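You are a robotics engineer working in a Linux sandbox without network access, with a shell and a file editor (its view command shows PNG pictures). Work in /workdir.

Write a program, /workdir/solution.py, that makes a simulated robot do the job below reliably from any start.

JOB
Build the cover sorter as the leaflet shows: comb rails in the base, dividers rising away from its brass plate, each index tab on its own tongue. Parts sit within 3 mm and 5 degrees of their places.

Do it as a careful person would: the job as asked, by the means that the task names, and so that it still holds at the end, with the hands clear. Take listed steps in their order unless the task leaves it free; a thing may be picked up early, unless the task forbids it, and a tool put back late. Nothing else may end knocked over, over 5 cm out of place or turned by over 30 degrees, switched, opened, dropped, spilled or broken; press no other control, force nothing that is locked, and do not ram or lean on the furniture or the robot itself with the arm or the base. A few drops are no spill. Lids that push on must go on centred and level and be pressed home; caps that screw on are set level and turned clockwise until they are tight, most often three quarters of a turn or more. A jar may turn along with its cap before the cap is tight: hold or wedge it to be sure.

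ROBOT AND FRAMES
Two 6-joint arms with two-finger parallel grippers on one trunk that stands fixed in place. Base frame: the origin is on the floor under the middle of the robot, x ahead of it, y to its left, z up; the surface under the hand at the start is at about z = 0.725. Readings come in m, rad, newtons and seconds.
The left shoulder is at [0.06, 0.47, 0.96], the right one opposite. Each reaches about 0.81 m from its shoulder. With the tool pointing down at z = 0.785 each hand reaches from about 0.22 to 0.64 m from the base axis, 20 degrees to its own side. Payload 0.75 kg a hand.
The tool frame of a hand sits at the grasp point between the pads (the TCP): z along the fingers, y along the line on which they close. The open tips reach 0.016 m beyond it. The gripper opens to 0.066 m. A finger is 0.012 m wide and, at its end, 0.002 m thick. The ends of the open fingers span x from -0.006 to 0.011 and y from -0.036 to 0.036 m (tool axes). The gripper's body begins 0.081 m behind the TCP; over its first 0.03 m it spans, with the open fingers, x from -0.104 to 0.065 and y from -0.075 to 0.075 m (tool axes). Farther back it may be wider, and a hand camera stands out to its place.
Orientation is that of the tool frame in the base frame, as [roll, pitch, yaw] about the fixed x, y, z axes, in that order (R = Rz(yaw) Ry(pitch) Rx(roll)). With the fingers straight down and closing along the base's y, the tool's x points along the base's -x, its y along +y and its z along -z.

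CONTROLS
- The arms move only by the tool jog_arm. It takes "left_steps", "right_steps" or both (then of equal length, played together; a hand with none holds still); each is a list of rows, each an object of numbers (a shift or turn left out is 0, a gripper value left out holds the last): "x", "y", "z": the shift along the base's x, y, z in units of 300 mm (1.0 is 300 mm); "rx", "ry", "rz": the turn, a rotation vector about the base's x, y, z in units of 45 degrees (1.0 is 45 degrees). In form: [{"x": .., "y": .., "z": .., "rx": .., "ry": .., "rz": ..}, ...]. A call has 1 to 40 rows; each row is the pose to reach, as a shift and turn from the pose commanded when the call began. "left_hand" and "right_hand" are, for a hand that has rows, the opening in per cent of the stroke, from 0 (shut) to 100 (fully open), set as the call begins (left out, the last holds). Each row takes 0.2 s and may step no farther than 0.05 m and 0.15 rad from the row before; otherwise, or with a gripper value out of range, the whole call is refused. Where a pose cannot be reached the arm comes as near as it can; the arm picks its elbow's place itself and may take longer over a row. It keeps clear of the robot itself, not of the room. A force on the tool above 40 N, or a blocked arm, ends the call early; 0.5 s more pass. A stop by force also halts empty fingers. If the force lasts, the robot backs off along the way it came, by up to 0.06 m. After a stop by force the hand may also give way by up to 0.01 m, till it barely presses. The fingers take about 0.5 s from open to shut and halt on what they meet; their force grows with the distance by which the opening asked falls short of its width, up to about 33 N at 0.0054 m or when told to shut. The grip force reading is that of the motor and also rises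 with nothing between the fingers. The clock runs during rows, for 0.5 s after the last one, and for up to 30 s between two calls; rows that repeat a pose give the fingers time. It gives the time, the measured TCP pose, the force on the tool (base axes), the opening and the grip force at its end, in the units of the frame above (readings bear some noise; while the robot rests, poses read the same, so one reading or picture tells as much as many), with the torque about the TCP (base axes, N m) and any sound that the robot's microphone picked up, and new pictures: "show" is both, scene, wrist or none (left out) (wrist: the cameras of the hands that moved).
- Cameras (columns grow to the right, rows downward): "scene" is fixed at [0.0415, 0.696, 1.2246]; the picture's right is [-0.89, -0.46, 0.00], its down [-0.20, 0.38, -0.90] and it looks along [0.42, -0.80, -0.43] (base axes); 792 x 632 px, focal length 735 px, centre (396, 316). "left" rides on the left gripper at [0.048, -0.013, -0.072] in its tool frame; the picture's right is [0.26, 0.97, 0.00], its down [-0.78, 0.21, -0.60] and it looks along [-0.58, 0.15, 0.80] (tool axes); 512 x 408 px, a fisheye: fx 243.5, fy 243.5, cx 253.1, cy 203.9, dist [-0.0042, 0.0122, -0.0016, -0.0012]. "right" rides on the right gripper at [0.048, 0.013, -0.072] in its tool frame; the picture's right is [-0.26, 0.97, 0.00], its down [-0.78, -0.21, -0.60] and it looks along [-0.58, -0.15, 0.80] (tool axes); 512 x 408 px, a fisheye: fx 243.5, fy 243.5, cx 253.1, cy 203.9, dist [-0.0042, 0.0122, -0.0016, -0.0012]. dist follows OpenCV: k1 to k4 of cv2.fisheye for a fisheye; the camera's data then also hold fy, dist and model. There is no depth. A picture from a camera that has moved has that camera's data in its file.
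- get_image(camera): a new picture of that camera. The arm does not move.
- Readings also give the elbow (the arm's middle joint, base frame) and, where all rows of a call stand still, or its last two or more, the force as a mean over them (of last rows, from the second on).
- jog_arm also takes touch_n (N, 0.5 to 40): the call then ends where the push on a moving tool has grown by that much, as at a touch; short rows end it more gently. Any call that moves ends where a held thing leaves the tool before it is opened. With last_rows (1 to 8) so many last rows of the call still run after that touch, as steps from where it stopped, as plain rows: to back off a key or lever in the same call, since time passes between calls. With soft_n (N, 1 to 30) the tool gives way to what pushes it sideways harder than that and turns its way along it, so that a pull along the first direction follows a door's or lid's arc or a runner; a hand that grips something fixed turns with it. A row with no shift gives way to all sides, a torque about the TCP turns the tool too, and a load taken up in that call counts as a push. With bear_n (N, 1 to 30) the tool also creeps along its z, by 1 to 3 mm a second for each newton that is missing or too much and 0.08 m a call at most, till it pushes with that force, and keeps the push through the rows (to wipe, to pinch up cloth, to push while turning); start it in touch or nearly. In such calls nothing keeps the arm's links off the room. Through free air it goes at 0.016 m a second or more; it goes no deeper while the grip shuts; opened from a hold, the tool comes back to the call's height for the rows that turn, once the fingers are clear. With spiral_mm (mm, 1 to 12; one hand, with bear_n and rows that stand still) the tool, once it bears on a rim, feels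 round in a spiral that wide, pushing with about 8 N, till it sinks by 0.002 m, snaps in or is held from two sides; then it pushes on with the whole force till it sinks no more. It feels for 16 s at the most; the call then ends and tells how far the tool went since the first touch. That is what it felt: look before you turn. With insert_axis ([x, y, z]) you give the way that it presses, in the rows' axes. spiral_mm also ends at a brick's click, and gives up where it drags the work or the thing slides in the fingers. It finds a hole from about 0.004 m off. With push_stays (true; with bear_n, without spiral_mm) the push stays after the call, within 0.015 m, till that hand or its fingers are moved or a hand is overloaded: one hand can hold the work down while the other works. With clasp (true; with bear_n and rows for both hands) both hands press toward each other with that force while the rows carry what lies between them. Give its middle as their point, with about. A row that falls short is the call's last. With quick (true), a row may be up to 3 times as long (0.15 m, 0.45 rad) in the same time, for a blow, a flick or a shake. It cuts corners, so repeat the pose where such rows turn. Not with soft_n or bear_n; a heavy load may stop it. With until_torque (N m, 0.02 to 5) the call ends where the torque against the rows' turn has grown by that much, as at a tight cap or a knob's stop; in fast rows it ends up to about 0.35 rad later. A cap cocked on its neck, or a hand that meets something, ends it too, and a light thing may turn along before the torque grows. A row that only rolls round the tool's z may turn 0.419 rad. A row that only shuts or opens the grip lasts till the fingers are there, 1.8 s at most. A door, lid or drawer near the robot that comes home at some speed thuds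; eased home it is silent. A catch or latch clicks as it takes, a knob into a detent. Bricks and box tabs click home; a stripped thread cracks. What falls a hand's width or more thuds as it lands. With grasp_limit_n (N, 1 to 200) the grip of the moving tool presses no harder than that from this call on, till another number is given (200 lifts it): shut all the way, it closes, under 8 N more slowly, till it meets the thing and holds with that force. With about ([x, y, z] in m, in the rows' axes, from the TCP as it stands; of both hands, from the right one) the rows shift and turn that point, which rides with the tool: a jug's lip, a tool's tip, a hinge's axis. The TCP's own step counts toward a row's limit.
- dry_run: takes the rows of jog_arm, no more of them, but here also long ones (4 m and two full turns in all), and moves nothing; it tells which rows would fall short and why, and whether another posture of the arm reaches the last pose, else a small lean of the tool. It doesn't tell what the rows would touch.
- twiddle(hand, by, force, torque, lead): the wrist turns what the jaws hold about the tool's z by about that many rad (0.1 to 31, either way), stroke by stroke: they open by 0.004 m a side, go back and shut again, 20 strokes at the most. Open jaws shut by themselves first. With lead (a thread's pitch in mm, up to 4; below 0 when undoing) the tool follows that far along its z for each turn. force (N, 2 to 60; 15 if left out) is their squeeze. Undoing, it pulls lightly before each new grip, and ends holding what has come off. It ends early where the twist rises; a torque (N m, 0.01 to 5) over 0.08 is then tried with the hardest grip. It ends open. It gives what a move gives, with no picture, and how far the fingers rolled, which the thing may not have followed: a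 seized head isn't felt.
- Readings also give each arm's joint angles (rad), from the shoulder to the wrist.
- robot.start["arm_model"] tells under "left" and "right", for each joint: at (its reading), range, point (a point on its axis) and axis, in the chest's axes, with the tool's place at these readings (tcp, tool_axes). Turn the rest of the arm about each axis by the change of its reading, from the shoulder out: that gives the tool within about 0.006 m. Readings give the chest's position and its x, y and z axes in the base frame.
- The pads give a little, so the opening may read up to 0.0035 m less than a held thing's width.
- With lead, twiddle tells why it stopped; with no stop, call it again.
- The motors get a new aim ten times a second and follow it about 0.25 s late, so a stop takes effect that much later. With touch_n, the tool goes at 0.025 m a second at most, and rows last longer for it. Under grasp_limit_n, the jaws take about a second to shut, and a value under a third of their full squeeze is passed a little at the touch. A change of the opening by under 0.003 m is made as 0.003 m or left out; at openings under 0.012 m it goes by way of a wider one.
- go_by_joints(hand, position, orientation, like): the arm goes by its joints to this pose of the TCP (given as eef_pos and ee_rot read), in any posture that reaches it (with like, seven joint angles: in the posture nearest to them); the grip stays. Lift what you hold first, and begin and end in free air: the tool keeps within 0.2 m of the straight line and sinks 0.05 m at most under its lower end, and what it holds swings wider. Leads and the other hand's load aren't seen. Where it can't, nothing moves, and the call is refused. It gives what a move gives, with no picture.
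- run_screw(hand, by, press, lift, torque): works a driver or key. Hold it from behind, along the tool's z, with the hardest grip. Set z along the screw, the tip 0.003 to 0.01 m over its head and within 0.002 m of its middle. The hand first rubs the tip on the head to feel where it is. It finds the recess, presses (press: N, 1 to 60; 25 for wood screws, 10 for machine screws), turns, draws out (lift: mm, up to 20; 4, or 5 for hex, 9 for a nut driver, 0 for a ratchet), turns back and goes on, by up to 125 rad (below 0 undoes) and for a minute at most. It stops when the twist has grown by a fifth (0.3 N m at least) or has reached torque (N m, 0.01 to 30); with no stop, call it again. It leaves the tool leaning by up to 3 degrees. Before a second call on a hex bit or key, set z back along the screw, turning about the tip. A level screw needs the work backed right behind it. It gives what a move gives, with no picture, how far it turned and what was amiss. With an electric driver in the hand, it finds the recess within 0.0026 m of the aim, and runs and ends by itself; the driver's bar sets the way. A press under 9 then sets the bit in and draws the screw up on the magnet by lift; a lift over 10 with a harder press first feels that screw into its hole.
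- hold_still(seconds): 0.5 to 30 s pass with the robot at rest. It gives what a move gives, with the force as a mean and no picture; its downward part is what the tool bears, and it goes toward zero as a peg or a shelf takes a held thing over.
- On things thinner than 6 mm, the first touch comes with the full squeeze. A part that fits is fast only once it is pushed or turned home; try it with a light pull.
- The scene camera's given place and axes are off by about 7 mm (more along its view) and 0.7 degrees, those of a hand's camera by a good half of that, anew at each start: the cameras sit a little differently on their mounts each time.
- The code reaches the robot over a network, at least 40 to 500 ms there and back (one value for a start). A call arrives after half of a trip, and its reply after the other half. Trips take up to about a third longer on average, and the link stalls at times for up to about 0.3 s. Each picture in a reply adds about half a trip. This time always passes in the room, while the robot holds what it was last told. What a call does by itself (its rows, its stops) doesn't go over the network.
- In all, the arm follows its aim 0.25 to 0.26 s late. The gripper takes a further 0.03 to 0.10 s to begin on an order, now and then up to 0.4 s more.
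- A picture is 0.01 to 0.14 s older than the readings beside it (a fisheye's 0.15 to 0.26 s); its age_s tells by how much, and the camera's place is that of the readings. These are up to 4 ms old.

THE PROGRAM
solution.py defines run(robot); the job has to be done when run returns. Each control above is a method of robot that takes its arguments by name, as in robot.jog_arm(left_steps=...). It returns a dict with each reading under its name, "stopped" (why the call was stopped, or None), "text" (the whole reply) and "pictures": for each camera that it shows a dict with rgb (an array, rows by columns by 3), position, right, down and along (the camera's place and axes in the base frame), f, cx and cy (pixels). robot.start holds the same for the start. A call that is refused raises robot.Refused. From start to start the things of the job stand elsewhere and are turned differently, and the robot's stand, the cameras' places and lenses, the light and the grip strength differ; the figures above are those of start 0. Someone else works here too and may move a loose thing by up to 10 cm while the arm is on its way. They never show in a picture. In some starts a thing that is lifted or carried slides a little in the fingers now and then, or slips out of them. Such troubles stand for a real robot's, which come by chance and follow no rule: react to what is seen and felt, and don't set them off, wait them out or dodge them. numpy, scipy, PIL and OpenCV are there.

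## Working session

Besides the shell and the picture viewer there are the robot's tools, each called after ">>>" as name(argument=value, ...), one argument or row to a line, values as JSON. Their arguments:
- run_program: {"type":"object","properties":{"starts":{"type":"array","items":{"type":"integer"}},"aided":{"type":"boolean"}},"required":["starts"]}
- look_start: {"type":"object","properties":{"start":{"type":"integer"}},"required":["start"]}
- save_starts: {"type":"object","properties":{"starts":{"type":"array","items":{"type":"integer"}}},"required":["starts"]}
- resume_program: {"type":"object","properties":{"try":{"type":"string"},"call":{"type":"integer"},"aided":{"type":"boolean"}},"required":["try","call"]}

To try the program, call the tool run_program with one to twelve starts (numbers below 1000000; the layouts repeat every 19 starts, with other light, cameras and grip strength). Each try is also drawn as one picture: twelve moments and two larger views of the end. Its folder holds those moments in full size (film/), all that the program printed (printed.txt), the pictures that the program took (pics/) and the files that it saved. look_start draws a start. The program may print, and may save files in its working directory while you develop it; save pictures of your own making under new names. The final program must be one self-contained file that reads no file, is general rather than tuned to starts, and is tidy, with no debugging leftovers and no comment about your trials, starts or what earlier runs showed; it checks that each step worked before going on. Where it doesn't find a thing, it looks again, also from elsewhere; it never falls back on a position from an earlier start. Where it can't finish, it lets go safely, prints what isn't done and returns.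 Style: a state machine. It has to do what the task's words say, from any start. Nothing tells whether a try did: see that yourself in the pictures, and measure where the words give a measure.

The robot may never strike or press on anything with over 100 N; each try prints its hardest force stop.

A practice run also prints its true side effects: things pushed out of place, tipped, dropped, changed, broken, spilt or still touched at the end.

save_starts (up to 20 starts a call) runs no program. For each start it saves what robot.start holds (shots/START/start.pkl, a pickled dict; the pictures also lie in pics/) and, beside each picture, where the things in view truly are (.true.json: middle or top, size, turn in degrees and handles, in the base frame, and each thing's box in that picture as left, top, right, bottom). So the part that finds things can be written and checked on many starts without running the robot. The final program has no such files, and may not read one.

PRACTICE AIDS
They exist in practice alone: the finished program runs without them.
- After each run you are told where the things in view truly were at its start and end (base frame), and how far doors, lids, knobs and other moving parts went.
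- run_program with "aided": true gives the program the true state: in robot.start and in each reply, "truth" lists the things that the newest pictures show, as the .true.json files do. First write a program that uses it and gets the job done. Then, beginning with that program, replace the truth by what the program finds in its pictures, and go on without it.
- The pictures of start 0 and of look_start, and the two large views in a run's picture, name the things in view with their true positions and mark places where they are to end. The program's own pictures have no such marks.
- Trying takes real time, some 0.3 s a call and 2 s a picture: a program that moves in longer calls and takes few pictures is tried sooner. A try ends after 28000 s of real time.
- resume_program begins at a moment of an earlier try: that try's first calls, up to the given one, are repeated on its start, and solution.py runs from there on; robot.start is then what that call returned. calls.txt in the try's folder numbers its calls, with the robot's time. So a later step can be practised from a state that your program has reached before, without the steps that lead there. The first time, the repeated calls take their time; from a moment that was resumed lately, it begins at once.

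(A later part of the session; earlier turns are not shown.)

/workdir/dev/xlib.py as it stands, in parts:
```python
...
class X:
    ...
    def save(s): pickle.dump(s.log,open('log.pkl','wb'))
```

```bash
cd /workdir; cat src/c_arms.py src/g_planning.py
```

```text
# --------------------------------------------------------------------------------------
# Arms. Joint vectors are (waist, shoulder, elbow, forearm roll, wrist pitch, wrist roll);
# the kinematics take one vector or a whole array of them.
# --------------------------------------------------------------------------------------
JOINTS = [0, 1, 3, 4, 5, 6]
JOINT_AXES = (2, 1, 1, 0, 1, 0)
JOINT_ZEROS = np.array([0, 0, -np.pi / 2, 0, 0, 0])
LINKS = np.array([(0, 0, 0), (0.05955, 0, 0.3), (0.3, 0, 0), (0, 0, 0), (0, 0, 0), (0.2, 0, 0)])
UPPER_ARM, FOREARM, HAND_LENGTH = np.linalg.norm(LINKS[[1, 2, 5]], axis=1)
LIMIT_MARGINS = np.array([0.06, 0.015, 0.06, 0.06, 0.06, 0.06])
FULL_OPENING = 0.066
TOOL_IN_WRIST = np.array([[0, 0, 1], [0, 1, 0], [-1, 0, 0]], float)

# One finger, with y measured outward from its pad: two convex pieces, and its straight edges,
# each with the side from which it is seen.
FINGER_PIECES = (
    np.array([(8.6, 0, 16), (8.2, 2, 16), (-1.7, 0, 16), (-1.7, 2, 16), (18, 6, -37), (18, 24, -33),
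              (-28, 7.2, -56), (-14, 24, -35)]) / 1000,
    np.array([(18, 6, -37), (18, 26, -34), (25, 7, -43), (25, 28, -43), (28.5, 7, -50), (28.5, 30, -50),
              (27, 7, -58), (27, 31, -58), (-28, 7.2, -56), (-21, 8, -80), (18, 8, -80), (18, 38, -80),
              (-21, 38, -80)]) / 1000,
)
FINGER_EDGES = np.array([
    [(8.6, 3.0, 13.5), (14.9, 17.1, -18.3), (1, 0, 0)],
    [(9.1, 0.2, 13.0), (14.2, 3.5, -16.0), (1, 0, 0)],
    [(-2.9, 0.3, 12.1), (-22.6, 5.7, -41.7), (0, -1, 0)],
    [(7.0, -0.1, 15.6), (0.0, -0.1, 15.7), (0, -1, 0)],
]) / 1000
# The gripper's bar, its fisheye, the mount opposite, and its motor.
HAND_BOXES = np.array([
    [(-30, -75, -111), (30, 75, -81)], [(30, -32, -115), (66, 32, -62)],
    [(-106, -23, -135), (-30, 23, -81)], [(-35, -45, -230), (35, 45, -111)],
]) / 1000
# The controller keeps balls round the hand (x, y, z, radius) off a box round the robot's stand (front, side, top).
HAND_BALLS = np.array([
    (0, 0, 0, 30), (-61, 0, -134, 66), (0, 25, -15, 31), (0, -25, -15, 31), (-20, 0, -87, 85),
]) / 1000
STAND = (0.168, 0.246, 0.826)


def room_to_stand(tools):
    centres = transform_by_each(tools.reshape(-1, 4, 4), HAND_BALLS[:, :3])
    outside = np.linalg.norm(np.maximum(np.abs(centres) - STAND, 0), axis=2)
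    return (outside - HAND_BALLS[:, 3] - 0.015).min(axis=1).reshape(tools.shape[:-2])


def hand_points(opening):
    """Points on a hand, each with the room that it needs."""
    tip, root = FINGER_PIECES[0][:4], FINGER_PIECES[0][4:]
    tip, root = np.r_[tip, [(tip[1] + tip[3]) / 2]], np.r_[root, [(root[1] + root[3]) / 2]]
    finger = np.concatenate([tip + part * (root - tip) for part in np.linspace(0, 1, 13)] + [FINGER_PIECES[1]])
    finger = finger + EY * opening / 2
    groups = [(finger, 0.001), (finger * (1, -1, 1), 0.001), (np.outer((-0.14, -0.17, -0.2, -0.23), EZ), 0.05)]
    for low, high in HAND_BOXES[:3]:
        axes = [np.linspace(a, b, 2 + int((b - a) / 0.016)) for a, b in zip(low, high)]
        points = np.stack(np.meshgrid(*axes), axis=-1).reshape(-1, 3)
        groups.append((points[((points[:, :2] == high[:2]).any(axis=1)) | (points[:, :2] == low[:2]).any(axis=1)
                              | (points[:, 2] == high[2])], 0.007))
    return np.concatenate([np.c_[points, np.full(len(points), room)] for points, room in groups])


def finger_pieces(opening):
    return [(piece + EY * opening / 2) * (1, side, 1) for side in (-1, 1) for piece in FINGER_PIECES]


def finger_shape(opening):
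    shape = Shape()
    for side in (-1, 1):
        for start, end, normal in (FINGER_EDGES + np.outer((1, 1, 0), EY * opening / 2)) * (1, side, 1):
            shape.add_edge(start, end, normal, normal)
    return shape.finish()


def axis_rotation(axis, angles):
    """Rotation matrices about x, y or z (0, 1, 2)."""
    a, b = (axis + 1) % 3, (axis + 2) % 3
    matrix = np.zeros(np.shape(angles) + (3, 3))
    matrix[..., axis, axis] = 1
    matrix[..., a, a] = matrix[..., b, b] = np.cos(angles)
    matrix[..., b, a] = np.sin(angles)
    matrix[..., a, b] = -matrix[..., b, a]
    return matrix


def tool_pose(position, heading, lean=0.0):
    """A tool that points down with its camera side toward a heading, then leans its tips that way."""
    return pose(position, axis_rotation(2, heading) @ axis_rotation(1, -lean) @ np.diag((1.0, -1.0, -1.0)))


class Arm:
    """One arm's kinematics and its latest readings."""

    def __init__(self, name, start):
        self.name = name
        model = start["arm_model"][name]
        self.limits = np.array(model["range"])[JOINTS]
        self.shoulder = np.add(start["chest position"], model["point"][1])
        self.side = np.sign(self.shoulder[1])
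        mirror = model["axis"][0][2]
        self.signs = np.array([mirror, 1, 1, mirror, 1, mirror])
        self.read(start)

    def chain(self, joints):
        """The tool's pose, and each joint's axis and a point on it."""
        shape = np.shape(joints)[:-1]
        tool, axes, points = np.zeros(shape + (4, 4)), np.empty(shape + (6, 3)), np.empty(shape + (6, 3))
        frame, place = np.eye(3), self.shoulder
        for k, axis in enumerate(JOINT_AXES):
            frame = frame @ axis_rotation(axis, joints[..., k] + JOINT_ZEROS[k])
            axes[..., k, :], points[..., k, :] = frame[..., axis], place
            place = place + frame @ LINKS[k]
        tool[..., :3, :3], tool[..., :3, 3], tool[..., 3, 3] = frame @ TOOL_IN_WRIST, place, 1
        return tool, axes, points

    def forward(self, joints):
        return self.chain(joints)[0]

    def wrist(self, tool):
        """From the shoulder to the wrist."""
        return tool[..., :3, 3] - HAND_LENGTH * tool[..., :3, 2] - self.shoulder

    def solve(self, tool):
        """The joints for a tool pose, with the elbow up; out of reach, the arm points at it."""
        wrist = self.wrist(tool)
        span = np.linalg.norm(wrist, axis=-1)
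        joints = np.empty(np.shape(span) + (6,))
        joints[..., 0] = np.arctan2(wrist[..., 1], wrist[..., 0])
        dip = -np.arcsin(wrist[..., 2] / span)
        upper, fore = (np.arccos(np.clip((a * a + span * span - b * b) / (2 * a * span), -1, 1))
                       for a, b in ((UPPER_ARM, FOREARM), (FOREARM, UPPER_ARM)))
        joints[..., 1] = dip - upper + np.arctan2(LINKS[1, 2], LINKS[1, 0])
        joints[..., 2] = dip + fore - joints[..., 1] - JOINT_ZEROS[2]
        forearm = axis_rotation(2, joints[..., 0]) @ axis_rotation(1, dip + fore)
        rest = np.swapaxes(forearm, -1, -2) @ tool[..., :3, :3] @ TOOL_IN_WRIST.T
        joints[..., 3] = np.arctan2(rest[..., 1, 0], -rest[..., 2, 0])
        joints[..., 4] = np.arccos(np.clip(rest[..., 0, 0], -1, 1))
        joints[..., 5] = np.arctan2(rest[..., 0, 1], rest[..., 0, 2])
        return joints

    def leeway(self, joints, tools=None):
        """How far (rad) the joints are from a limit, a stretched elbow, a straight wrist or the robot's stand."""
        bend = joints[..., 2] + JOINT_ZEROS[2] + np.arctan2(LINKS[1, 2], LINKS[1, 0])
        to_limits = np.minimum(joints - self.limits[:, 0], self.limits[:, 1] - joints) - LIMIT_MARGINS
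        to_stand = 8 * room_to_stand(self.forward(joints) if tools is None else tools)
        return np.min([to_limits.min(axis=-1), bend - 0.36, 2.4 - bend, joints[..., 4] - 0.25,
                       2.0 - np.abs(joints[..., 3]), to_stand], axis=0)

    def raised(self, joints, rise):
        """The joints with the tool that much higher, and drawn in where it would be out of reach."""
        tool = pose(EZ * rise) @ self.forward(joints)
        wrist = self.wrist(tool)
        allowed = np.sqrt(max(0.58 ** 2 - wrist[2] ** 2, 0.04))
        tool[:2, 3] -= wrist[:2] * max(0, 1 - allowed / np.linalg.norm(wrist[:2]))
        solved = self.solve(tool)
        fits = self.leeway(solved) > -0.04 and np.abs(solved - joints)[3:].max() < 1.2
        return solved if fits else np.r_[solved[:3], joints[3:]]

    def mismatch(self, joints, target):
        """How far a pose is from the tool at these joints, and the Jacobian there."""
        tool, axes, points = self.chain(joints)
        error = np.r_[target[:3, 3] - tool[:3, 3], rotation_vector(target[:3, :3] @ tool[:3, :3].T)]
        return error, np.r_[np.cross(axes, tool[:3, 3] - points).T, axes.T]

    def loads(self, joints):
        """Roughly, the torque that the arm's own weight puts on each joint."""
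        tool, axes, points = self.chain(joints)
        hand = tool[..., :3, 3] - 0.11 * tool[..., :3, 2] - 0.01 * tool[..., :3, 0]
        loads = np.zeros(np.shape(joints))
        for last, mass, place in ((2, 0.6, points[..., 2, :]), (3, 0.5, points[..., 3, :]), (5, 0.9, hand)):
            levers = np.cross(axes, place[..., None, :] - points)[..., 2]
            loads[..., :last] -= 9.81 * mass * levers[..., :last]
        return loads

    def read(self, reply):
        """Take in a reply's readings; the joint angles are sharpened with the tool's pose."""
        joints = np.array(reply[self.name + "_joint angles"])[JOINTS] * self.signs
        tool = pose(reply[self.name + "_eef_pos"], Rotation.from_euler("xyz", reply[self.name + "_ee_rot"]).as_matrix())
        error, jacobian = self.mismatch(joints, tool)
        weighted = jacobian.T * np.repeat((1 / 0.00015, 1 / 0.0007), 3) ** 2
        self.joints = joints + np.linalg.solve(weighted @ jacobian + np.eye(6) / 0.0006 ** 2, weighted @ error)
        self.opening = reply[self.name + "_grip_width"]


# --------------------------------------------------------------------------------------
# Planning: grips, places, and ways through free air
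# --------------------------------------------------------------------------------------
PAD = np.array((0.0035, 0, 0.006))
TAKING_GAP, LEAVING_GAP, NARROW_GAP = 0.014, 0.008, 0.0045
STAND_OFF, HOVER = 0.05, 0.022
LIP_DEPTH = 0.0055
AMPLE = 0.02
EASY, REGRIP, AWKWARD = 3.0, 1.5, 8.0
TRUNK_FRONT = 0.13
EITHER_WAY = (np.eye(4), upright(0, 0, 0, np.pi))
ALONG, ACROSS = (0, np.pi), (-np.pi / 2, np.pi / 2)


class Grip:
    """A tool pose in a part's frame, with the width between the pads, a cost, and the gap to leave on the way in.

    A skewed grip is taken with the tool turned about the upright; the part swivels as the jaws shut.
    """

    def __init__(self, tool, width, cost, gap=TAKING_GAP, skew=0.0):
        self.tool, self.width, self.cost, self.gap = tool, width, cost, gap
        self.take = upright(0, 0, 0, skew) @ tool
        self.taking, self.leaving = width + gap, width + min(gap, LEAVING_GAP)


def gather(grips, *names):
    return [np.array([getattr(grip, name) for grip in grips]) for name in names]


def shun(grip, grips):
    """A grip that has led to trouble, and those much like it, cost more from now on."""
    for other in grips:
        if np.allclose(other.take[:3, 3], grip.take[:3, 3], atol=0.01) and turn_between(other.take, grip.take) < 0.2:
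            other.cost += 1


def pads_at(point, heading, lean):
    return tool_pose(point, heading, np.radians(lean)) @ pose(-PAD)


def tips_at(point, heading, lean, direction):
    """A tool whose fingertips reach in a direction as far as a point, with their foremost corner there."""
    tool = pads_at((0, 0, 0), heading, lean)
    corners = transform(tool, FINGER_PIECES[0][[0, 2]])
    reach = corners @ direction
    return pose(point - corners[reach > reach.max() - 1e-4].mean(axis=0)) @ tool


def plate_grips(top, thickness):
    return [Grip(pads_at((x, 0, top - 0.009), heading, lean), thickness, (x / 0.05) ** 2 + ((lean - 20) / 40) ** 2)
            for x, heading, lean in product(TEETH_X, ALONG, range(-45, 46, 5))]


def tab_grips():
    """By its faces or by its ends, and as it lies when it has toppled."""
    length, thickness, top = TAB_SIZE
    point, leans = (0, 0, top - 0.009), range(-55, 56, 5)
    square_on = [Grip(pads_at(point, heading, lean), width, cost + (lean / 35) ** 2)
                 for headings, width, cost in ((ALONG, thickness, 0), (ACROSS, length, 0.3))
                 for heading, lean in product(headings, leans)]
    skewed = [Grip(pads_at(point, heading, lean), thickness, 1 + (lean / 35) ** 2 + (skew / 0.35) ** 2,
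                   2 * TAKING_GAP, skew)
              for heading, lean, skew in product(ALONG, leans, (-0.25, 0.25, -0.5, 0.5)) if abs(lean) >= 30]
    return square_on + skewed + lying_grips(0, 0.012, length, thickness, 135, TAKING_GAP) + flat_grips(TAB_SIZE, [0])


def lying(size):
    """The pose at which a part lies on a face, with its middle over the origin."""
    return pose(EZ * size[1] / 2, rotation(EX * np.pi / 2)) @ pose(-EZ * size[2] / 2)


def flat_grips(size, middles):
    """A part that lies on a face is pinched by its top and its foot, which serves only to lay it elsewhere."""
    return [Grip(face @ inverse(lying(size)) @ tips_at((x, 0, size[1] / 5), heading, lean, -EZ),
                 size[2], AWKWARD + (lean / 35) ** 2)
            for face, x, heading, lean in product(EITHER_WAY, middles, ALONG, range(-40, 41, 10))]


def lying_grips(middle, height, width, thickness, steepest, gap):
    """A part that lies on a face is pinched across, with the tool leaning so that it can stand the part up."""
    return [Grip(tips_at((middle, side * 0.3 * thickness, height), heading, side * np.sign(heading) * lean, side * EY),
                 width, AWKWARD, gap)
            for side, heading, lean in product((-1, 1), ACROSS, range(45, steepest + 1, 5))]


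def lip_grips():
    """The base is pinched by the lip between a groove and its side."""
    inner, outer = GROOVE_X + GROOVE_WIDTH / 2, BASE_SIZE[0] / 2
    return [Grip(tips_at((side * (inner + outer) / 2, y, BASE_SIZE[2] - LIP_DEPTH), heading, lean, -EZ), outer - inner,
                 (lean / 25) ** 2 + (y / 0.08) ** 2, NARROW_GAP)
            for side, y, heading, lean in product((-1, 1), np.linspace(-0.08, 0.08, 9), ACROSS, range(-40, 41, 10))]


class Place:
    """Where a part may rest. It first engages 'depth' above that, and is lined up by two supports if given."""

    def __init__(self, parent, local, depth=0.0, supports=(), either_way=True, toll=0.0):
        self.parent, self.local, self.depth, self.supports, self.toll = parent, local, depth, supports, toll
        self.turns = EITHER_WAY if either_way else EITHER_WAY[:1]

    def targets(self, rest=0.0):
        return [(self, turn, rest + self.toll) for turn in self.turns]

    def nominal(self):
        return self.local if self.parent is None else self.parent.pose() @ self.local

    def pose(self):
        if not self.supports:
            return self.nominal()
        left, right = (transform(body.pose(), point) for body, point in self.supports)
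        return upright(*(left + right)[:2] / 2, self.nominal()[2, 3], np.arctan2(*(right - left)[1::-1]))


class Move:
    """One hand takes a part with a grip and brings it to a place, maybe half turned."""

    def __init__(self, cost, hand, grip, place, turn):
        self.cost, self.hand, self.grip, self.place, self.turn = cost, hand, grip, place, turn

    def goal(self):
        return self.place.pose() @ self.turn


NO_MOVE = Move(np.inf, None, None, None, None)


def shortfall(margin, ample):
    """A cost that grows as a margin shrinks, and is infinite without one."""
    return np.where(margin < 0, np.inf, np.clip(1 - margin / ample, 0, 1) ** 2)


class Planner:
    def __init__(self, world):
        self.world = world
        self.tabletop = None

    def obstacles(self, without=()):
        return [(body.shape, body.pose()) for body in self.world.solids() if body not in without]

    def clearance(self, tools, points, obstacles):
        """For each tool pose, the least room to spare round points that ride on the tool."""
        placed, room = transform_by_each(tools, points[:, :3]), points[:, 3]
        floor = TABLE_Z if self.tabletop is None else grid_lookup(self.tabletop.heights, placed)
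        spare = np.minimum(placed[..., 2] - floor, placed[..., 0] - TRUNK_FRONT + room) - room
        within = AMPLE + room.max()
        low, high = placed.min(axis=(0, 1)) - within, placed.max(axis=(0, 1)) + within
        for shape, place in obstacles:
            reach = np.linalg.norm(np.abs(shape.bounds).max(axis=0))
            if (place[:3, 3] > low - reach).all() and (place[:3, 3] < high + reach).all():
                spare = np.minimum(spare, shape.distance(transform(inverse(place), placed), within) - room)
        return np.minimum(spare.min(axis=1), AMPLE)

    def tool_costs(self, hand, tools, openings, rise, obstacles):
        """What each tool pose costs, with the open hand's way in and out and the lift."""
        way_in = [tools @ pose(-EZ * STAND_OFF * share) for share in (0, 0.5, 1)]
        stages = np.array(way_in + [pose(EZ * rise) @ tools])
        joints = hand.joints_for(stages)
        leeway = hand.arm.leeway(joints).min(axis=0)
        costs = shortfall(leeway, 0.25) + 3 * shortfall(leeway, 0.06)
        costs[np.ptp(joints, axis=0).max(axis=1) > 0.9] = np.inf
        for opening in np.unique(openings):
            chosen = np.isfinite(costs) & (openings == opening)
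            if chosen.any():
                spare = self.clearance(stages[:, chosen].reshape(-1, 4, 4), hand_points(opening), obstacles)
                costs[chosen] += 2 * shortfall(spare.reshape(len(stages), -1).min(axis=0) + 0.001, 0.008)
        return costs

    def taking_costs(self, grips, place, rise, obstacles):
        costs, takes, openings = gather(grips, "cost", "take", "taking")
        return {hand: costs + self.tool_costs(hand, place @ takes, openings, rise, obstacles)
                for hand in self.world.hands.values()}

    def best_move(self, grips, taking, targets, obstacles):
        """The cheapest move to one of the targets, each a place, a turn and what is left to pay from there."""
        best, (tools, openings) = NO_MOVE, gather(grips, "tool", "leaving")
        for (place, turn, rest), (hand, costs) in product(targets, taking.items()):
            total = rest + costs
            open_to = total < best.cost
            if open_to.any():
                total[open_to] += self.tool_costs(hand, place.pose() @ turn @ tools[open_to], openings[open_to],
                                                  place.depth + HOVER, obstacles)
                if total.min() < best.cost:
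                    best = Move(total.min(), hand, grips[total.argmin()], place, turn)
        return best

    def cost_from(self, grips, place, turn, targets, obstacles):
        """What it costs to leave a part in a place, grip it anew, and take it on to one of the targets."""
        taking = self.taking_costs(grips, place.pose() @ turn, place.depth + HOVER, obstacles)
        return REGRIP + place.toll + self.best_move(grips, taking, targets, obstacles).cost

    def next_move(self, part, places, seats, spots):
        """The move that takes a part to one of the places, or to a seat or spot where it can be gripped anew."""
        grips, obstacles = part.grips, self.obstacles([part.body])
        taking = self.taking_costs(grips, part.body.pose(), part.place.depth + HOVER, obstacles)
        targets = [target for place in places for target in place.targets()]
        best = self.best_move(grips, taking, targets, obstacles)
        if best.cost > EASY:
            targets += [(seat, turn, self.cost_from(grips, seat, turn, targets, obstacles))
                        for seat, turn in product(seats, EITHER_WAY) if seat.toll + EASY < best.cost]
            best = self.best_move(grips, taking, targets, obstacles)
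        for spot in spots:
            if best.cost < EASY + REGRIP:
                break
            move = self.best_move(grips, taking, spot.targets(), obstacles)
            if move.cost + REGRIP < best.cost:
                move.cost += self.cost_from(grips, spot, move.turn, targets, obstacles)
                best = min(best, move, key=lambda option: option.cost)
        return best

    def spots(self, obstacles, count=5):
        """Places on the bare table, in easy reach of the left hand and well apart from everything."""
        points = grid_at(0.015)[::5, ::5].reshape(-1, 3)
        room = grid_lookup(self.tabletop.room, points) + 0.015
        for shape, place in obstacles:
            tall = max(0.0, place[2, 3] + shape.bounds[1, 2] - TABLE_Z - 0.06)
            flat = transform(inverse(place), points) * (1, 1, 0) + EZ * shape.bounds[1, 2] / 2
            room = np.minimum(room, shape.distance(flat, 0.2) - tall)
        merit = np.minimum(room, 0.07) - 0.15 * np.linalg.norm(points[:, :2] - (0.42, 0.33), axis=1)
        merit[room < 0.035] = -np.inf
        spots = []
        while np.isfinite(merit.max()) and len(spots) < 4 * count:
            point = points[merit.argmax()]
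            spots += [Place(None, upright(*point[:2], TABLE_Z, yaw)) for yaw in np.arange(4) * np.pi / 4]
            merit[np.linalg.norm(points - point, axis=1) < 0.06] = -np.inf
        return spots

    def viewpoint(self, hands, point, direction, distance=0.22):
        """A hand and a pose from which its camera sees a point, as nearly as may be from a direction."""
        count, random, obstacles = 1500, self.world.random, self.obstacles()
        away = direction / np.linalg.norm(direction) + 0.45 * random.standard_normal((count, 3))
        away[:, 2] = np.abs(away[:, 2])
        away /= np.linalg.norm(away, axis=1, keepdims=True)
        apart = distance * random.uniform(0.85, 1.5, count)
        across = np.cross(away, random.standard_normal((count, 3)))
        across /= np.linalg.norm(across, axis=1, keepdims=True)
        tools = np.tile(np.eye(4), (count, 1, 1))
        tools[:, :3, :3] = np.stack([np.cross(across, -away), across, -away], axis=2) @ axis_rotation(1, 0.17)
        wish = np.arccos(np.clip(away @ direction / np.linalg.norm(direction), -1, 1)) + 0.5 * apart / distance
        eyes, best = point + apart[:, None] * away, (np.inf, None, None)
        for hand in hands:
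            tools[:, :3, 3] = eyes - tools[:, :3, :3] @ hand.camera.local[:3, 3]
            joints = hand.joints_for(tools)
            travel = np.abs(joints - hand.arm.joints).max(axis=1)
            costs = wish + 0.3 * shortfall(hand.arm.leeway(joints), 0.25) + 0.03 * travel
            chosen = np.argsort(costs)[:150]
            spare = self.clearance(tools[chosen], hand_points(FULL_OPENING), obstacles)
            costs = costs[chosen] + shortfall(spare - 0.015, 0.005)
            for shape, place in obstacles:
                into = inverse(place)
                costs += 2 * shape.hides(transform(into, point), transform(into, eyes[chosen]))
            if costs.min() < best[0]:
                best = (costs.min(), hand, tools[chosen[costs.argmin()]].copy())
        return best[1:]

    def route(self, hand, goal, points, obstacles):
        """Joint vectors that lead to a goal, raised on the way as far as it takes, and the room along them."""
        start, best = hand.arm.joints, (-np.inf, None)
        ends = self.clearance(hand.poses_at(np.array([start, goal])), points, obstacles)
        for rises in sorted(product((0, 0.05, 0.1, 0.16, 0.23), repeat=2), key=sum):
            raised = [hand.arm.raised(joints, rise) for joints, rise in zip((start, goal), rises) if rise]
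            corners = [start, *raised, goal]
            samples = np.concatenate([np.linspace(a, b, 2 + int(np.abs((b - a) / JOINT_STEPS).max() * 2))
                                      for a, b in zip(corners, corners[1:])])
            tools = hand.poses_at(samples)
            to_ends = np.linalg.norm(tools[:, None, :3, 3] - tools[[0, -1], :3, 3], axis=2)
            wanted = np.minimum(AMPLE, (ends + 0.25 * to_ends).min(axis=1))
            spare = self.clearance(tools, points, obstacles) - wanted
            lack = min(spare.min(), room_to_stand(hand.arm.forward(samples)).min())
            best = max(best, (lack - 0.01 * sum(rises), corners[1:]), key=lambda option: option[0])
            if lack > -0.002:
                break
        return best[1], best[0]
```

>>> run_program(
  starts=[1000,1001,1002,1003,1004,1005],
)

```text
start 1000: the program ran to its end; ended at 1094 s after 587 calls; force stops 0; side effects: none; picture: runs/028_start1000/film.png
truly, at the start (base frame, m): sorter base middle [0.419, 0.008, 0.735], turned -108.0 degrees; comb rail middle [0.465, 0.286, 0.759], turned -24.0 degrees; comb rail middle [0.448, 0.245, 0.759], turned -24.0 degrees; plywood divider middle [0.347, -0.25, 0.763], turned -97.0 degrees; plywood divider middle [0.31, -0.245, 0.773], turned -97.0 degrees; red index tab middle [0.5, 0.436, 0.738], turned -147.0 degrees; plywood divider middle [0.423, -0.259, 0.779], turned -97.0 degrees; orange index tab middle [0.342, 0.417, 0.738], turned -106.0 degrees; plywood divider middle [0.498, -0.268, 0.784], turned -97.0 degrees; yellow index tab middle [0.573, 0.381, 0.738], turned 35.0 degrees; plywood divider middle [0.385, -0.254, 0.79], turned -97.0 degrees; green index tab middle [0.418, 0.372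, 0.738], turned -98.0 degrees; plywood divider middle [0.536, -0.272, 0.795], turned -97.0 degrees; blue index tab middle [0.58, 0.162, 0.738], turned 97.0 degrees; plywood divider middle [0.461, -0.263, 0.801], turned -97.0 degrees; purple index tab middle [0.297, 0.21, 0.738], turned -20.0 degrees
truly, at the end (base frame, m): sorter base middle [0.376, 0.079, 0.735], turned -96.0 degrees; comb rail middle [0.367, -0.008, 0.761], turned 174.0 degrees; comb rail middle [0.384, 0.167, 0.761], turned -6.0 degrees; plywood divider middle [0.292, 0.088, 0.773], turned -95.0 degrees; plywood divider middle [0.32, 0.085, 0.783], turned -96.0 degrees; red index tab middle [0.326, 0.154, 0.825], turned -95.0 degrees; plywood divider middle [0.348, 0.082, 0.789], turned -96.0 degrees; orange index tab middle [0.352, 0.124, 0.836], turned -96.0 degrees; plywood divider middle [0.376, 0.08, 0.794], turned -96.0 degrees; yellow index tab middle [0.377, 0.094, 0.847], turned 85.0 degrees; plywood divider middle [0.404, 0.077, 0.8], turned -96.0 degrees; green index tab middle [0.402, 0.063, 0.858], turned -96.0 degrees; plywood divider middle [0.431, 0.074, 0.805], turned -96.0 degrees; blue index tab middle [0.427, 0.033, 0.869], turned 85.0 degrees; plywood divider middle [0.459, 0.071, 0.811], turned -96.0 degrees; purple index tab middle [0.452, 0.001, 0.88], turned 84.0 degrees

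start 1001: the program ran to its end; ended at 1139 s after 612 calls; force stops 0; side effects: none; picture: runs/028_start1001/film.png
truly, at the start (base frame, m): sorter base middle [0.458, -0.057, 0.735], turned -88.0 degrees; comb rail middle [0.444, 0.197, 0.759], turned 13.0 degrees; comb rail middle [0.454, 0.154, 0.759], turned 13.0 degrees; plywood divider middle [0.339, -0.344, 0.763], turned -81.0 degrees; plywood divider middle [0.302, -0.349, 0.773], turned -81.0 degrees; red index tab middle [0.602, 0.114, 0.738], turned -101.0 degrees; plywood divider middle [0.414, -0.332, 0.779], turned -81.0 degrees; orange index tab middle [0.601, 0.205, 0.738], turned 43.0 degrees; plywood divider middle [0.489, -0.32, 0.784], turned -81.0 degrees; yellow index tab middle [0.488, 0.374, 0.738], turned 59.0 degrees; plywood divider middle [0.377, -0.338, 0.79], turned -81.0 degrees; green index tab middle [0.494, 0.313, 0.738], turned -8.0 degrees; plywood divider middle [0.527, -0.315, 0.795], turned -81.0 degrees; blue index tab middle [0.546, 0.364, 0.738], turned 81.0 degrees; plywood divider middle [0.452, -0.326, 0.801], turned -81.0 degrees; purple index tab middle [0.291, -0.035, 0.738], turned -114.0 degrees
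truly, at the end (base frame, m): sorter base middle [0.371, 0.002, 0.735], turned -92.0 degrees; comb rail middle [0.374, 0.09, 0.761], turned 178.0 degrees; comb rail middle [0.368, -0.085, 0.761], turned -2.0 degrees; plywood divider middle [0.287, 0.005, 0.773], turned -92.0 degrees; plywood divider middle [0.315, 0.004, 0.783], turned -92.0 degrees; red index tab middle [0.318, 0.074, 0.825], turned -92.0 degrees; plywood divider middle [0.343, 0.004, 0.789], turned -92.0 degrees; orange index tab middle [0.344, 0.045, 0.836], turned 88.0 degrees; plywood divider middle [0.371, 0.003, 0.794], turned -92.0 degrees; yellow index tab middle [0.372, 0.017, 0.847], turned 88.0 degrees; plywood divider middle [0.399, 0.001, 0.8], turned -92.0 degrees; green index tab middle [0.398, -0.013, 0.858], turned 88.0 degrees; plywood divider middle [0.427, 0.0, 0.805], turned -92.0 degrees; blue index tab middle [0.425, -0.042, 0.869], turned 88.0 degrees; plywood divider middle [0.455, 0.0, 0.811], turned -92.0 degrees; purple index tab middle [0.452, -0.07, 0.88], turned -92.0 degrees

start 1002: the program ran to its end; ended at 1395 s after 682 calls; force stops 0; side effects: none; picture: runs/028_start1002/film.png
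truly, at the start (base frame, m): sorter base middle [0.381, -0.093, 0.735], turned -86.0 degrees; comb rail middle [0.39, 0.122, 0.759], turned -7.0 degrees; comb rail middle [0.385, 0.078, 0.759], turned -7.0 degrees; plywood divider middle [0.319, -0.349, 0.763], turned -92.0 degrees; plywood divider middle [0.281, -0.348, 0.773], turned -92.0 degrees; red index tab middle [0.327, 0.22, 0.738], turned -94.0 degrees; plywood divider middle [0.395, -0.351, 0.779], turned -92.0 degrees; orange index tab middle [0.578, 0.282, 0.738], turned 115.0 degrees; plywood divider middle [0.471, -0.353, 0.784], turned -92.0 degrees; yellow index tab middle [0.363, 0.231, 0.738], turned 104.0 degrees; plywood divider middle [0.357, -0.35, 0.79], turned -92.0 degrees; green index tab middle [0.482, 0.308, 0.738], turned -166.0 degrees; plywood divider middle [0.509, -0.354, 0.795], turned -92.0 degrees; blue index tab middle [0.468, 0.183, 0.738], turned 94.0 degrees; plywood divider middle [0.433, -0.352, 0.801], turned -92.0 degrees; purple index tab middle [0.4, 0.317, 0.738], turned 116.0 degrees
truly, at the end (base frame, m): sorter base middle [0.383, -0.094, 0.735], turned -86.0 degrees; comb rail middle [0.377, -0.006, 0.761], turned -176.0 degrees; comb rail middle [0.389, -0.182, 0.761], turned -176.0 degrees; plywood divider middle [0.299, -0.1, 0.773], turned -86.0 degrees; plywood divider middle [0.327, -0.098, 0.783], turned -86.0 degrees; red index tab middle [0.322, -0.028, 0.825], turned 94.0 degrees; plywood divider middle [0.355, -0.096, 0.789], turned -86.0 degrees; orange index tab middle [0.353, -0.054, 0.836], turned 94.0 degrees; plywood divider middle [0.383, -0.094, 0.794], turned -86.0 degrees; yellow index tab middle [0.382, -0.081, 0.847], turned -86.0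 degrees; plywood divider middle [0.411, -0.092, 0.8], turned -86.0 degrees; green index tab middle [0.412, -0.106, 0.858], turned 93.0 degrees; plywood divider middle [0.439, -0.09, 0.805], turned -86.0 degrees; blue index tab middle [0.442, -0.132, 0.869], turned 94.0 degrees; plywood divider middle [0.467, -0.088, 0.811], turned -86.0 degrees; purple index tab middle [0.471, -0.158, 0.88], turned -86.0 degrees

start 1003: the program ran to its end; ended at 1424 s after 721 calls; force stops 0; side effects: none; picture: runs/028_start1003/film.png
truly, at the start (base frame, m): sorter base middle [0.494, -0.064, 0.735], turned -88.0 degrees; comb rail middle [0.414, 0.148, 0.759], turned -9.0 degrees; comb rail middle [0.407, 0.104, 0.759], turned -9.0 degrees; plywood divider middle [0.344, -0.313, 0.763], turned -98.0 degrees; plywood divider middle [0.307, -0.307, 0.773], turned -98.0 degrees; red index tab middle [0.481, 0.385, 0.738], turned 67.0 degrees; plywood divider middle [0.42, -0.324, 0.779], turned -98.0 degrees; orange index tab middle [0.301, 0.231, 0.738], turned 128.0 degrees; plywood divider middle [0.495, -0.334, 0.784], turned -98.0 degrees; yellow index tab middle [0.469, 0.232, 0.738], turned -7.0 degrees; plywood divider middle [0.382, -0.318, 0.79], turned -98.0 degrees; green index tab middle [0.48, 0.295, 0.738], turned -38.0 degrees; plywood divider middle [0.532, -0.34, 0.795], turned -98.0 degrees; blue index tab middle [0.402, 0.253, 0.738], turned 162.0 degrees; plywood divider middle [0.457, -0.329, 0.801], turned -98.0 degrees; purple index tab middle [0.572, 0.325, 0.738], turned -81.0 degrees
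truly, at the end (base frame, m): sorter base middle [0.424, -0.077, 0.735], turned -86.0 degrees; comb rail middle [0.429, -0.164, 0.761], turned 4.0 degrees; comb rail middle [0.418, 0.012, 0.761], turned 4.0 degrees; plywood divider middle [0.34, -0.082, 0.773], turned -86.0 degrees; plywood divider middle [0.368, -0.08, 0.783], turned -86.0 degrees; red index tab middle [0.364, -0.01, 0.825], turned -86.0 degrees; plywood divider middle [0.396, -0.078, 0.789], turned -86.0 degrees; orange index tab middle [0.393, -0.036, 0.836], turned -86.0 degrees; plywood divider middle [0.424, -0.076, 0.794], turned -86.0 degrees; yellow index tab middle [0.423, -0.062, 0.847], turned 94.0 degrees; plywood divider middle [0.452, -0.074, 0.8], turned -86.0 degrees; green index tab middle [0.453, -0.089, 0.858], turned 94.0 degrees; plywood divider middle [0.48, -0.073, 0.805], turned -86.0 degrees; blue index tab middle [0.483, -0.114, 0.869], turned 93.0 degrees; plywood divider middle [0.508, -0.071, 0.811], turned -86.0 degrees; purple index tab middle [0.512, -0.141, 0.88], turned 94.0 degrees

start 1004: the program ran to its end; ended at 1253 s after 579 calls; force stops 0; side effects: none; picture: runs/028_start1004/film.png
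truly, at the start (base frame, m): sorter base middle [0.374, -0.041, 0.735], turned -174.0 degrees; comb rail middle [0.41, 0.234, 0.759], turned 25.0 degrees; comb rail middle [0.429, 0.195, 0.759], turned 25.0 degrees; plywood divider middle [0.394, -0.29, 0.763], turned -108.0 degrees; plywood divider middle [0.358, -0.278, 0.773], turned -108.0 degrees; red index tab middle [0.438, 0.333, 0.738], turned 49.0 degrees; plywood divider middle [0.466, -0.313, 0.779], turned -108.0 degrees; orange index tab middle [0.378, 0.409, 0.738], turned 65.0 degrees; plywood divider middle [0.539, -0.336, 0.784], turned -108.0 degrees; yellow index tab middle [0.536, -0.087, 0.738], turned 30.0 degrees; plywood divider middle [0.43, -0.301, 0.79], turned -108.0 degrees; green index tab middle [0.61, 0.24, 0.738], turned -126.0 degrees; plywood divider middle [0.575, -0.348, 0.795], turned -108.0 degrees; blue index tab middle [0.641, 0.429, 0.738], turned -160.0 degrees; plywood divider middle [0.503, -0.325, 0.801], turned -108.0 degrees; purple index tab middle [0.309, 0.136, 0.738], turned -86.0 degrees
truly, at the end (base frame, m): sorter base middle [0.375, -0.042, 0.735], turned -174.0 degrees; comb rail middle [0.287, -0.052, 0.761], turned -84.0 degrees; comb rail middle [0.462, -0.032, 0.761], turned -84.0 degrees; plywood divider middle [0.365, 0.041, 0.773], turned -174.0 degrees; plywood divider middle [0.369, 0.014, 0.783], turned -173.0 degrees; red index tab middle [0.439, 0.022, 0.825], turned 7.0 degrees; plywood divider middle [0.371, -0.014, 0.789], turned -174.0 degrees; orange index tab middle [0.413, -0.009, 0.836], turned -173.0 degrees; plywood divider middle [0.375, -0.042, 0.794], turned -174.0 degrees; yellow index tab middle [0.389, -0.04, 0.847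], turned -173.0 degrees; plywood divider middle [0.378, -0.07, 0.8], turned -174.0 degrees; green index tab middle [0.365, -0.071, 0.858], turned -174.0 degrees; plywood divider middle [0.381, -0.098, 0.805], turned -174.0 degrees; blue index tab middle [0.339, -0.102, 0.869], turned -173.0 degrees; plywood divider middle [0.384, -0.125, 0.811], turned -174.0 degrees; purple index tab middle [0.314, -0.133, 0.88], turned 6.0 degrees

start 1005: the program ran to its end; ended at 1275 s after 635 calls; force stops 0; side effects: none; picture: runs/028_start1005/film.png
truly, at the start (base frame, m): sorter base middle [0.5, -0.06, 0.735], turned -2.0 degrees; comb rail middle [0.429, 0.186, 0.759], turned -8.0 degrees; comb rail middle [0.423, 0.142, 0.759], turned -8.0 degrees; plywood divider middle [0.34, -0.333, 0.763], turned -81.0 degrees; plywood divider middle [0.302, -0.339, 0.773], turned -81.0 degrees; red index tab middle [0.359, 0.019, 0.738], turned -51.0 degrees; plywood divider middle [0.415, -0.321, 0.779], turned -81.0 degrees; orange index tab middle [0.567, 0.104, 0.738], turned -26.0 degrees; plywood divider middle [0.49, -0.309, 0.784], turned -81.0 degrees; yellow index tab middle [0.421, 0.307, 0.738], turned 82.0 degrees; plywood divider middle [0.377, -0.327, 0.79], turned -81.0 degrees; green index tab middle [0.611, 0.278, 0.738], turned -27.0 degrees; plywood divider middle [0.527, -0.302, 0.795], turned -81.0 degrees; blue index tab middle [0.267, 0.225, 0.738], turned -76.0 degrees; plywood divider middle [0.452, -0.315, 0.801], turned -81.0 degrees; purple index tab middle [0.487, 0.282, 0.738], turned 137.0 degrees
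truly, at the end (base frame, m): sorter base middle [0.378, -0.014, 0.735], turned -2.0 degrees; comb rail middle [0.29, -0.01, 0.761], turned 88.0 degrees; comb rail middle [0.466, -0.017, 0.761], turned -92.0 degrees; plywood divider middle [0.375, -0.097, 0.773], turned -2.0 degrees; plywood divider middle [0.375, -0.07, 0.783], turned -2.0 degrees; red index tab middle [0.305, -0.068, 0.825], turned 178.0 degrees; plywood divider middle [0.377, -0.042, 0.789], turned -2.0 degrees; orange index tab middle [0.335, -0.04, 0.836], turned -2.0 degrees; plywood divider middle [0.378, -0.014, 0.794], turned -2.0 degrees; yellow index tab middle [0.364, -0.013, 0.847], turned 178.0 degrees; plywood divider middle [0.379, 0.014, 0.8], turned -2.0 degrees; green index tab middle [0.393, 0.014, 0.858], turned -2.0 degrees; plywood divider middle [0.379, 0.042, 0.805], turned -2.0 degrees; blue index tab middle [0.422, 0.041, 0.869], turned -2.0 degrees; plywood divider middle [0.38, 0.07, 0.811], turned -2.0 degrees; purple index tab middle [0.45, 0.068, 0.88], turned 178.0 degrees
```

```bash
cd /workdir; ls runs/028_start1000 runs/028_start1000/film; cat runs/028_start1000/printed.txt; grep -rl "truly" runs/028_start1000 | head; head -c 1500 runs/028_start1000/film/*.json 2>/dev/null | head -40
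```

```text
runs/028_start1000:
calls.txt
film
film.png
pics
printed.txt
solution.py

runs/028_start1000/film:
00_0s.png
01_495s.png
02_714s.png
03_803s.png
04_862s.png
05_914s.png
06_945s.png
07_993s.png
08_1018s.png
09_1047s.png
10_1068s.png
11_1094s.png
runs/028_start1000/solution.py
```

View /workdir/runs/028_start1000/film.png

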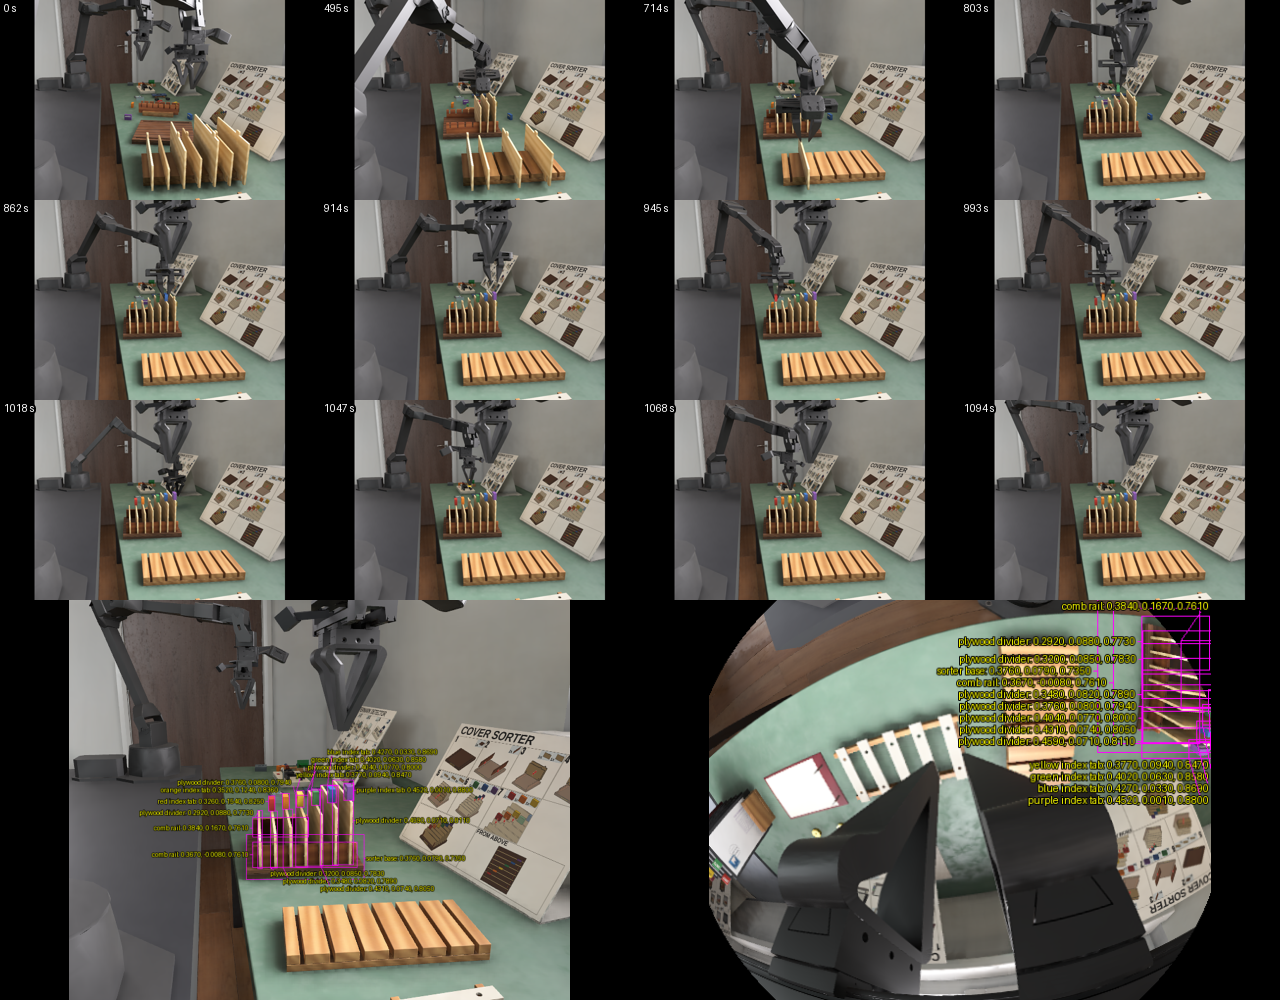

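```bash
cd /workdir; mkdir -p dev/ends; cat > dev/ends/028.txt <<'E'
1000 .376 .079 .735 -96 | .367 -.008 .761 174 | .384 .167 .761 -6 | .292 .088 .773 -95 | .32 .085 .783 -96 | .326 .154 .825 -95 | .348 .082 .789 -96 | .352 .124 .836 -96 | .376 .08 .794 -96 | .377 .094 .847 85 | .404 .077 .8 -96 | .402 .063 .858 -96 | .431 .074 .805 -96 | .427 .033 .869 85 | .459 .071 .811 -96 | .452 .001 .88 84
1001 .371 .002 .735 -92 | .374 .09 .761 178 | .368 -.085 .761 -2 | .287 .005 .773 -92 | .315 .004 .783 -92 | .318 .074 .825 -92 | .343 .004 .789 -92 | .344 .045 .836 88 | .371 .003 .794 -92 | .372 .017 .847 88 | .399 .001 .8 -92 | .398 -.013 .858 88 | .427 0 .805 -92 | .425 -.042 .869 88 | .455 0 .811 -92 | .452 -.07 .88 -92
1002 .383 -.094 .735 -86 | .377 -.006 .761 -176 | .389 -.182 .761 -176 | .299 -.1 .773 -86 | .327 -.098 .783 -86 | .322 -.028 .825 94 | .355 -.096 .789 -86 | .353 -.054 .836 94 | .383 -.094 .794 -86 | .382 -.081 .847 -86 | .411 -.092 .8 -86 | .412 -.106 .858 93 | .439 -.09 .805 -86 | .442 -.132 .869 94 | .467 -.088 .811 -86 | .471 -.158 .88 -86
1003 .424 -.077 .735 -86 | .429 -.164 .761 4 | .418 .012 .761 4 | .34 -.082 .773 -86 | .368 -.08 .783 -86 | .364 -.01 .825 -86 | .396 -.078 .789 -86 | .393 -.036 .836 -86 | .424 -.076 .794 -86 | .423 -.062 .847 94 | .452 -.074 .8 -86 | .453 -.089 .858 94 | .48 -.073 .805 -86 | .483 -.114 .869 93 | .508 -.071 .811 -86 | .512 -.141 .88 94
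1004 .375 -.042 .735 -174 | .287 -.052 .761 -84 | .462 -.032 .761 -84 | .365 .041 .773 -174 | .369 .014 .783 -173 | .439 .022 .825 7 | .371 -.014 .789 -174 | .413 -.009 .836 -173 | .375 -.042 .794 -174 | .389 -.04 .847 -173 | .378 -.07 .8 -174 | .365 -.071 .858 -174 | .381 -.098 .805 -174 | .339 -.102 .869 -173 | .384 -.125 .811 -174 | .314 -.133 .88 6
1005 .378 -.014 .735 -2 | .29 -.01 .761 88 | .466 -.017 .761 -92 | .375 -.097 .773 -2 | .375 -.07 .783 -2 | .305 -.068 .825 178 | .377 -.042 .789 -2 | .335 -.04 .836 -2 | .378 -.014 .794 -2 | .364 -.013 .847 178 | .379 .014 .8 -2 | .393 .014 .858 -2 | .379 .042 .805 -2 | .422 .041 .869 -2 | .38 .07 .811 -2 | .45 .068 .88 178
E
cat > dev/judge_text.py <<'E'
# reported end places (base, rails, divider 1, then divider/tab pairs) against the nominal places on the base
import sys, numpy as np
for line in open(sys.argv[1]):
    start, rest = line.split(' ',1); T=np.array([[float(v) for v in p.split()] for p in rest.split('|')])
    b=T[0]; a=np.radians(b[3]); R=np.array([[np.cos(a),-np.sin(a)],[np.sin(a),np.cos(a)]]); rows=[]
    def off(name,t,x,y,z,yaw,period):
        d=np.r_[(t[:2]-b[:2])@R-(x,y),t[2]-z]; rows.append((1000*np.linalg.norm(d),abs((t[3]-b[3]-yaw+period/2)%period-period/2),name))
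    sides=sorted(np.sign(((t[:2]-b[:2])@R)[0]) for t in T[1:3]); assert sides==[-1,1]
    for t in T[1:3]: off('rail',t,np.sign(((t[:2]-b[:2])@R)[0])*.088,0,.761,90,180)
    off('div1',T[3],0,-.084,.773,0,180)
    for k in range(1,7):
        H=.056+.011*k
        off('div%d'%(k+1),T[2+2*k],0,(k-3)*.028,.745+(H+.01)/2,0,360)
        off('tab%d'%k,T[3+2*k],-.07+.028*(k-1),(k-3)*.028,.745+H+.013,0,180)
    w=max(rows); print(start,'OK' if w[0]<3 and max(r[1] for r in rows)<5 else 'BAD','worst %.1f mm (%s), worst turn %d deg'%(w[0],w[2],max(r[1] for r in rows)))
E
python dev/judge_text.py dev/ends/028.txt; for r in runs/028_*; do echo $r $(wc -c < $r/printed.txt); done
python - <<'E'
from PIL import Image
import glob
ims=[Image.open(sorted(glob.glob(f'/workdir/runs/028_start{s}/film/11_*.png'))[0]).convert('RGB').resize((594,474)) for s in range(1000,1006)]
W=Image.new('RGB',(594*3,474*2))
for i,im in enumerate(ims): W.paste(im,(594*(i%3),474*(i//3)))
W.save('/tmp/ends_028.png')
E
```

```text
1000 OK worst 1.7 mm (tab1), worst turn 1 deg
1001 OK worst 1.1 mm (tab3), worst turn 0 deg
1002 OK worst 1.0 mm (tab3), worst turn 1 deg
1003 OK worst 1.4 mm (rail), worst turn 1 deg
1004 OK worst 1.3 mm (div1), worst turn 1 deg
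1005 OK worst 1.2 mm (tab1), worst turn 0 deg
runs/028_start1000 0
runs/028_start1001 0
runs/028_start1002 0
runs/028_start1003 0
runs/028_start1004 0
runs/028_start1005 0
```

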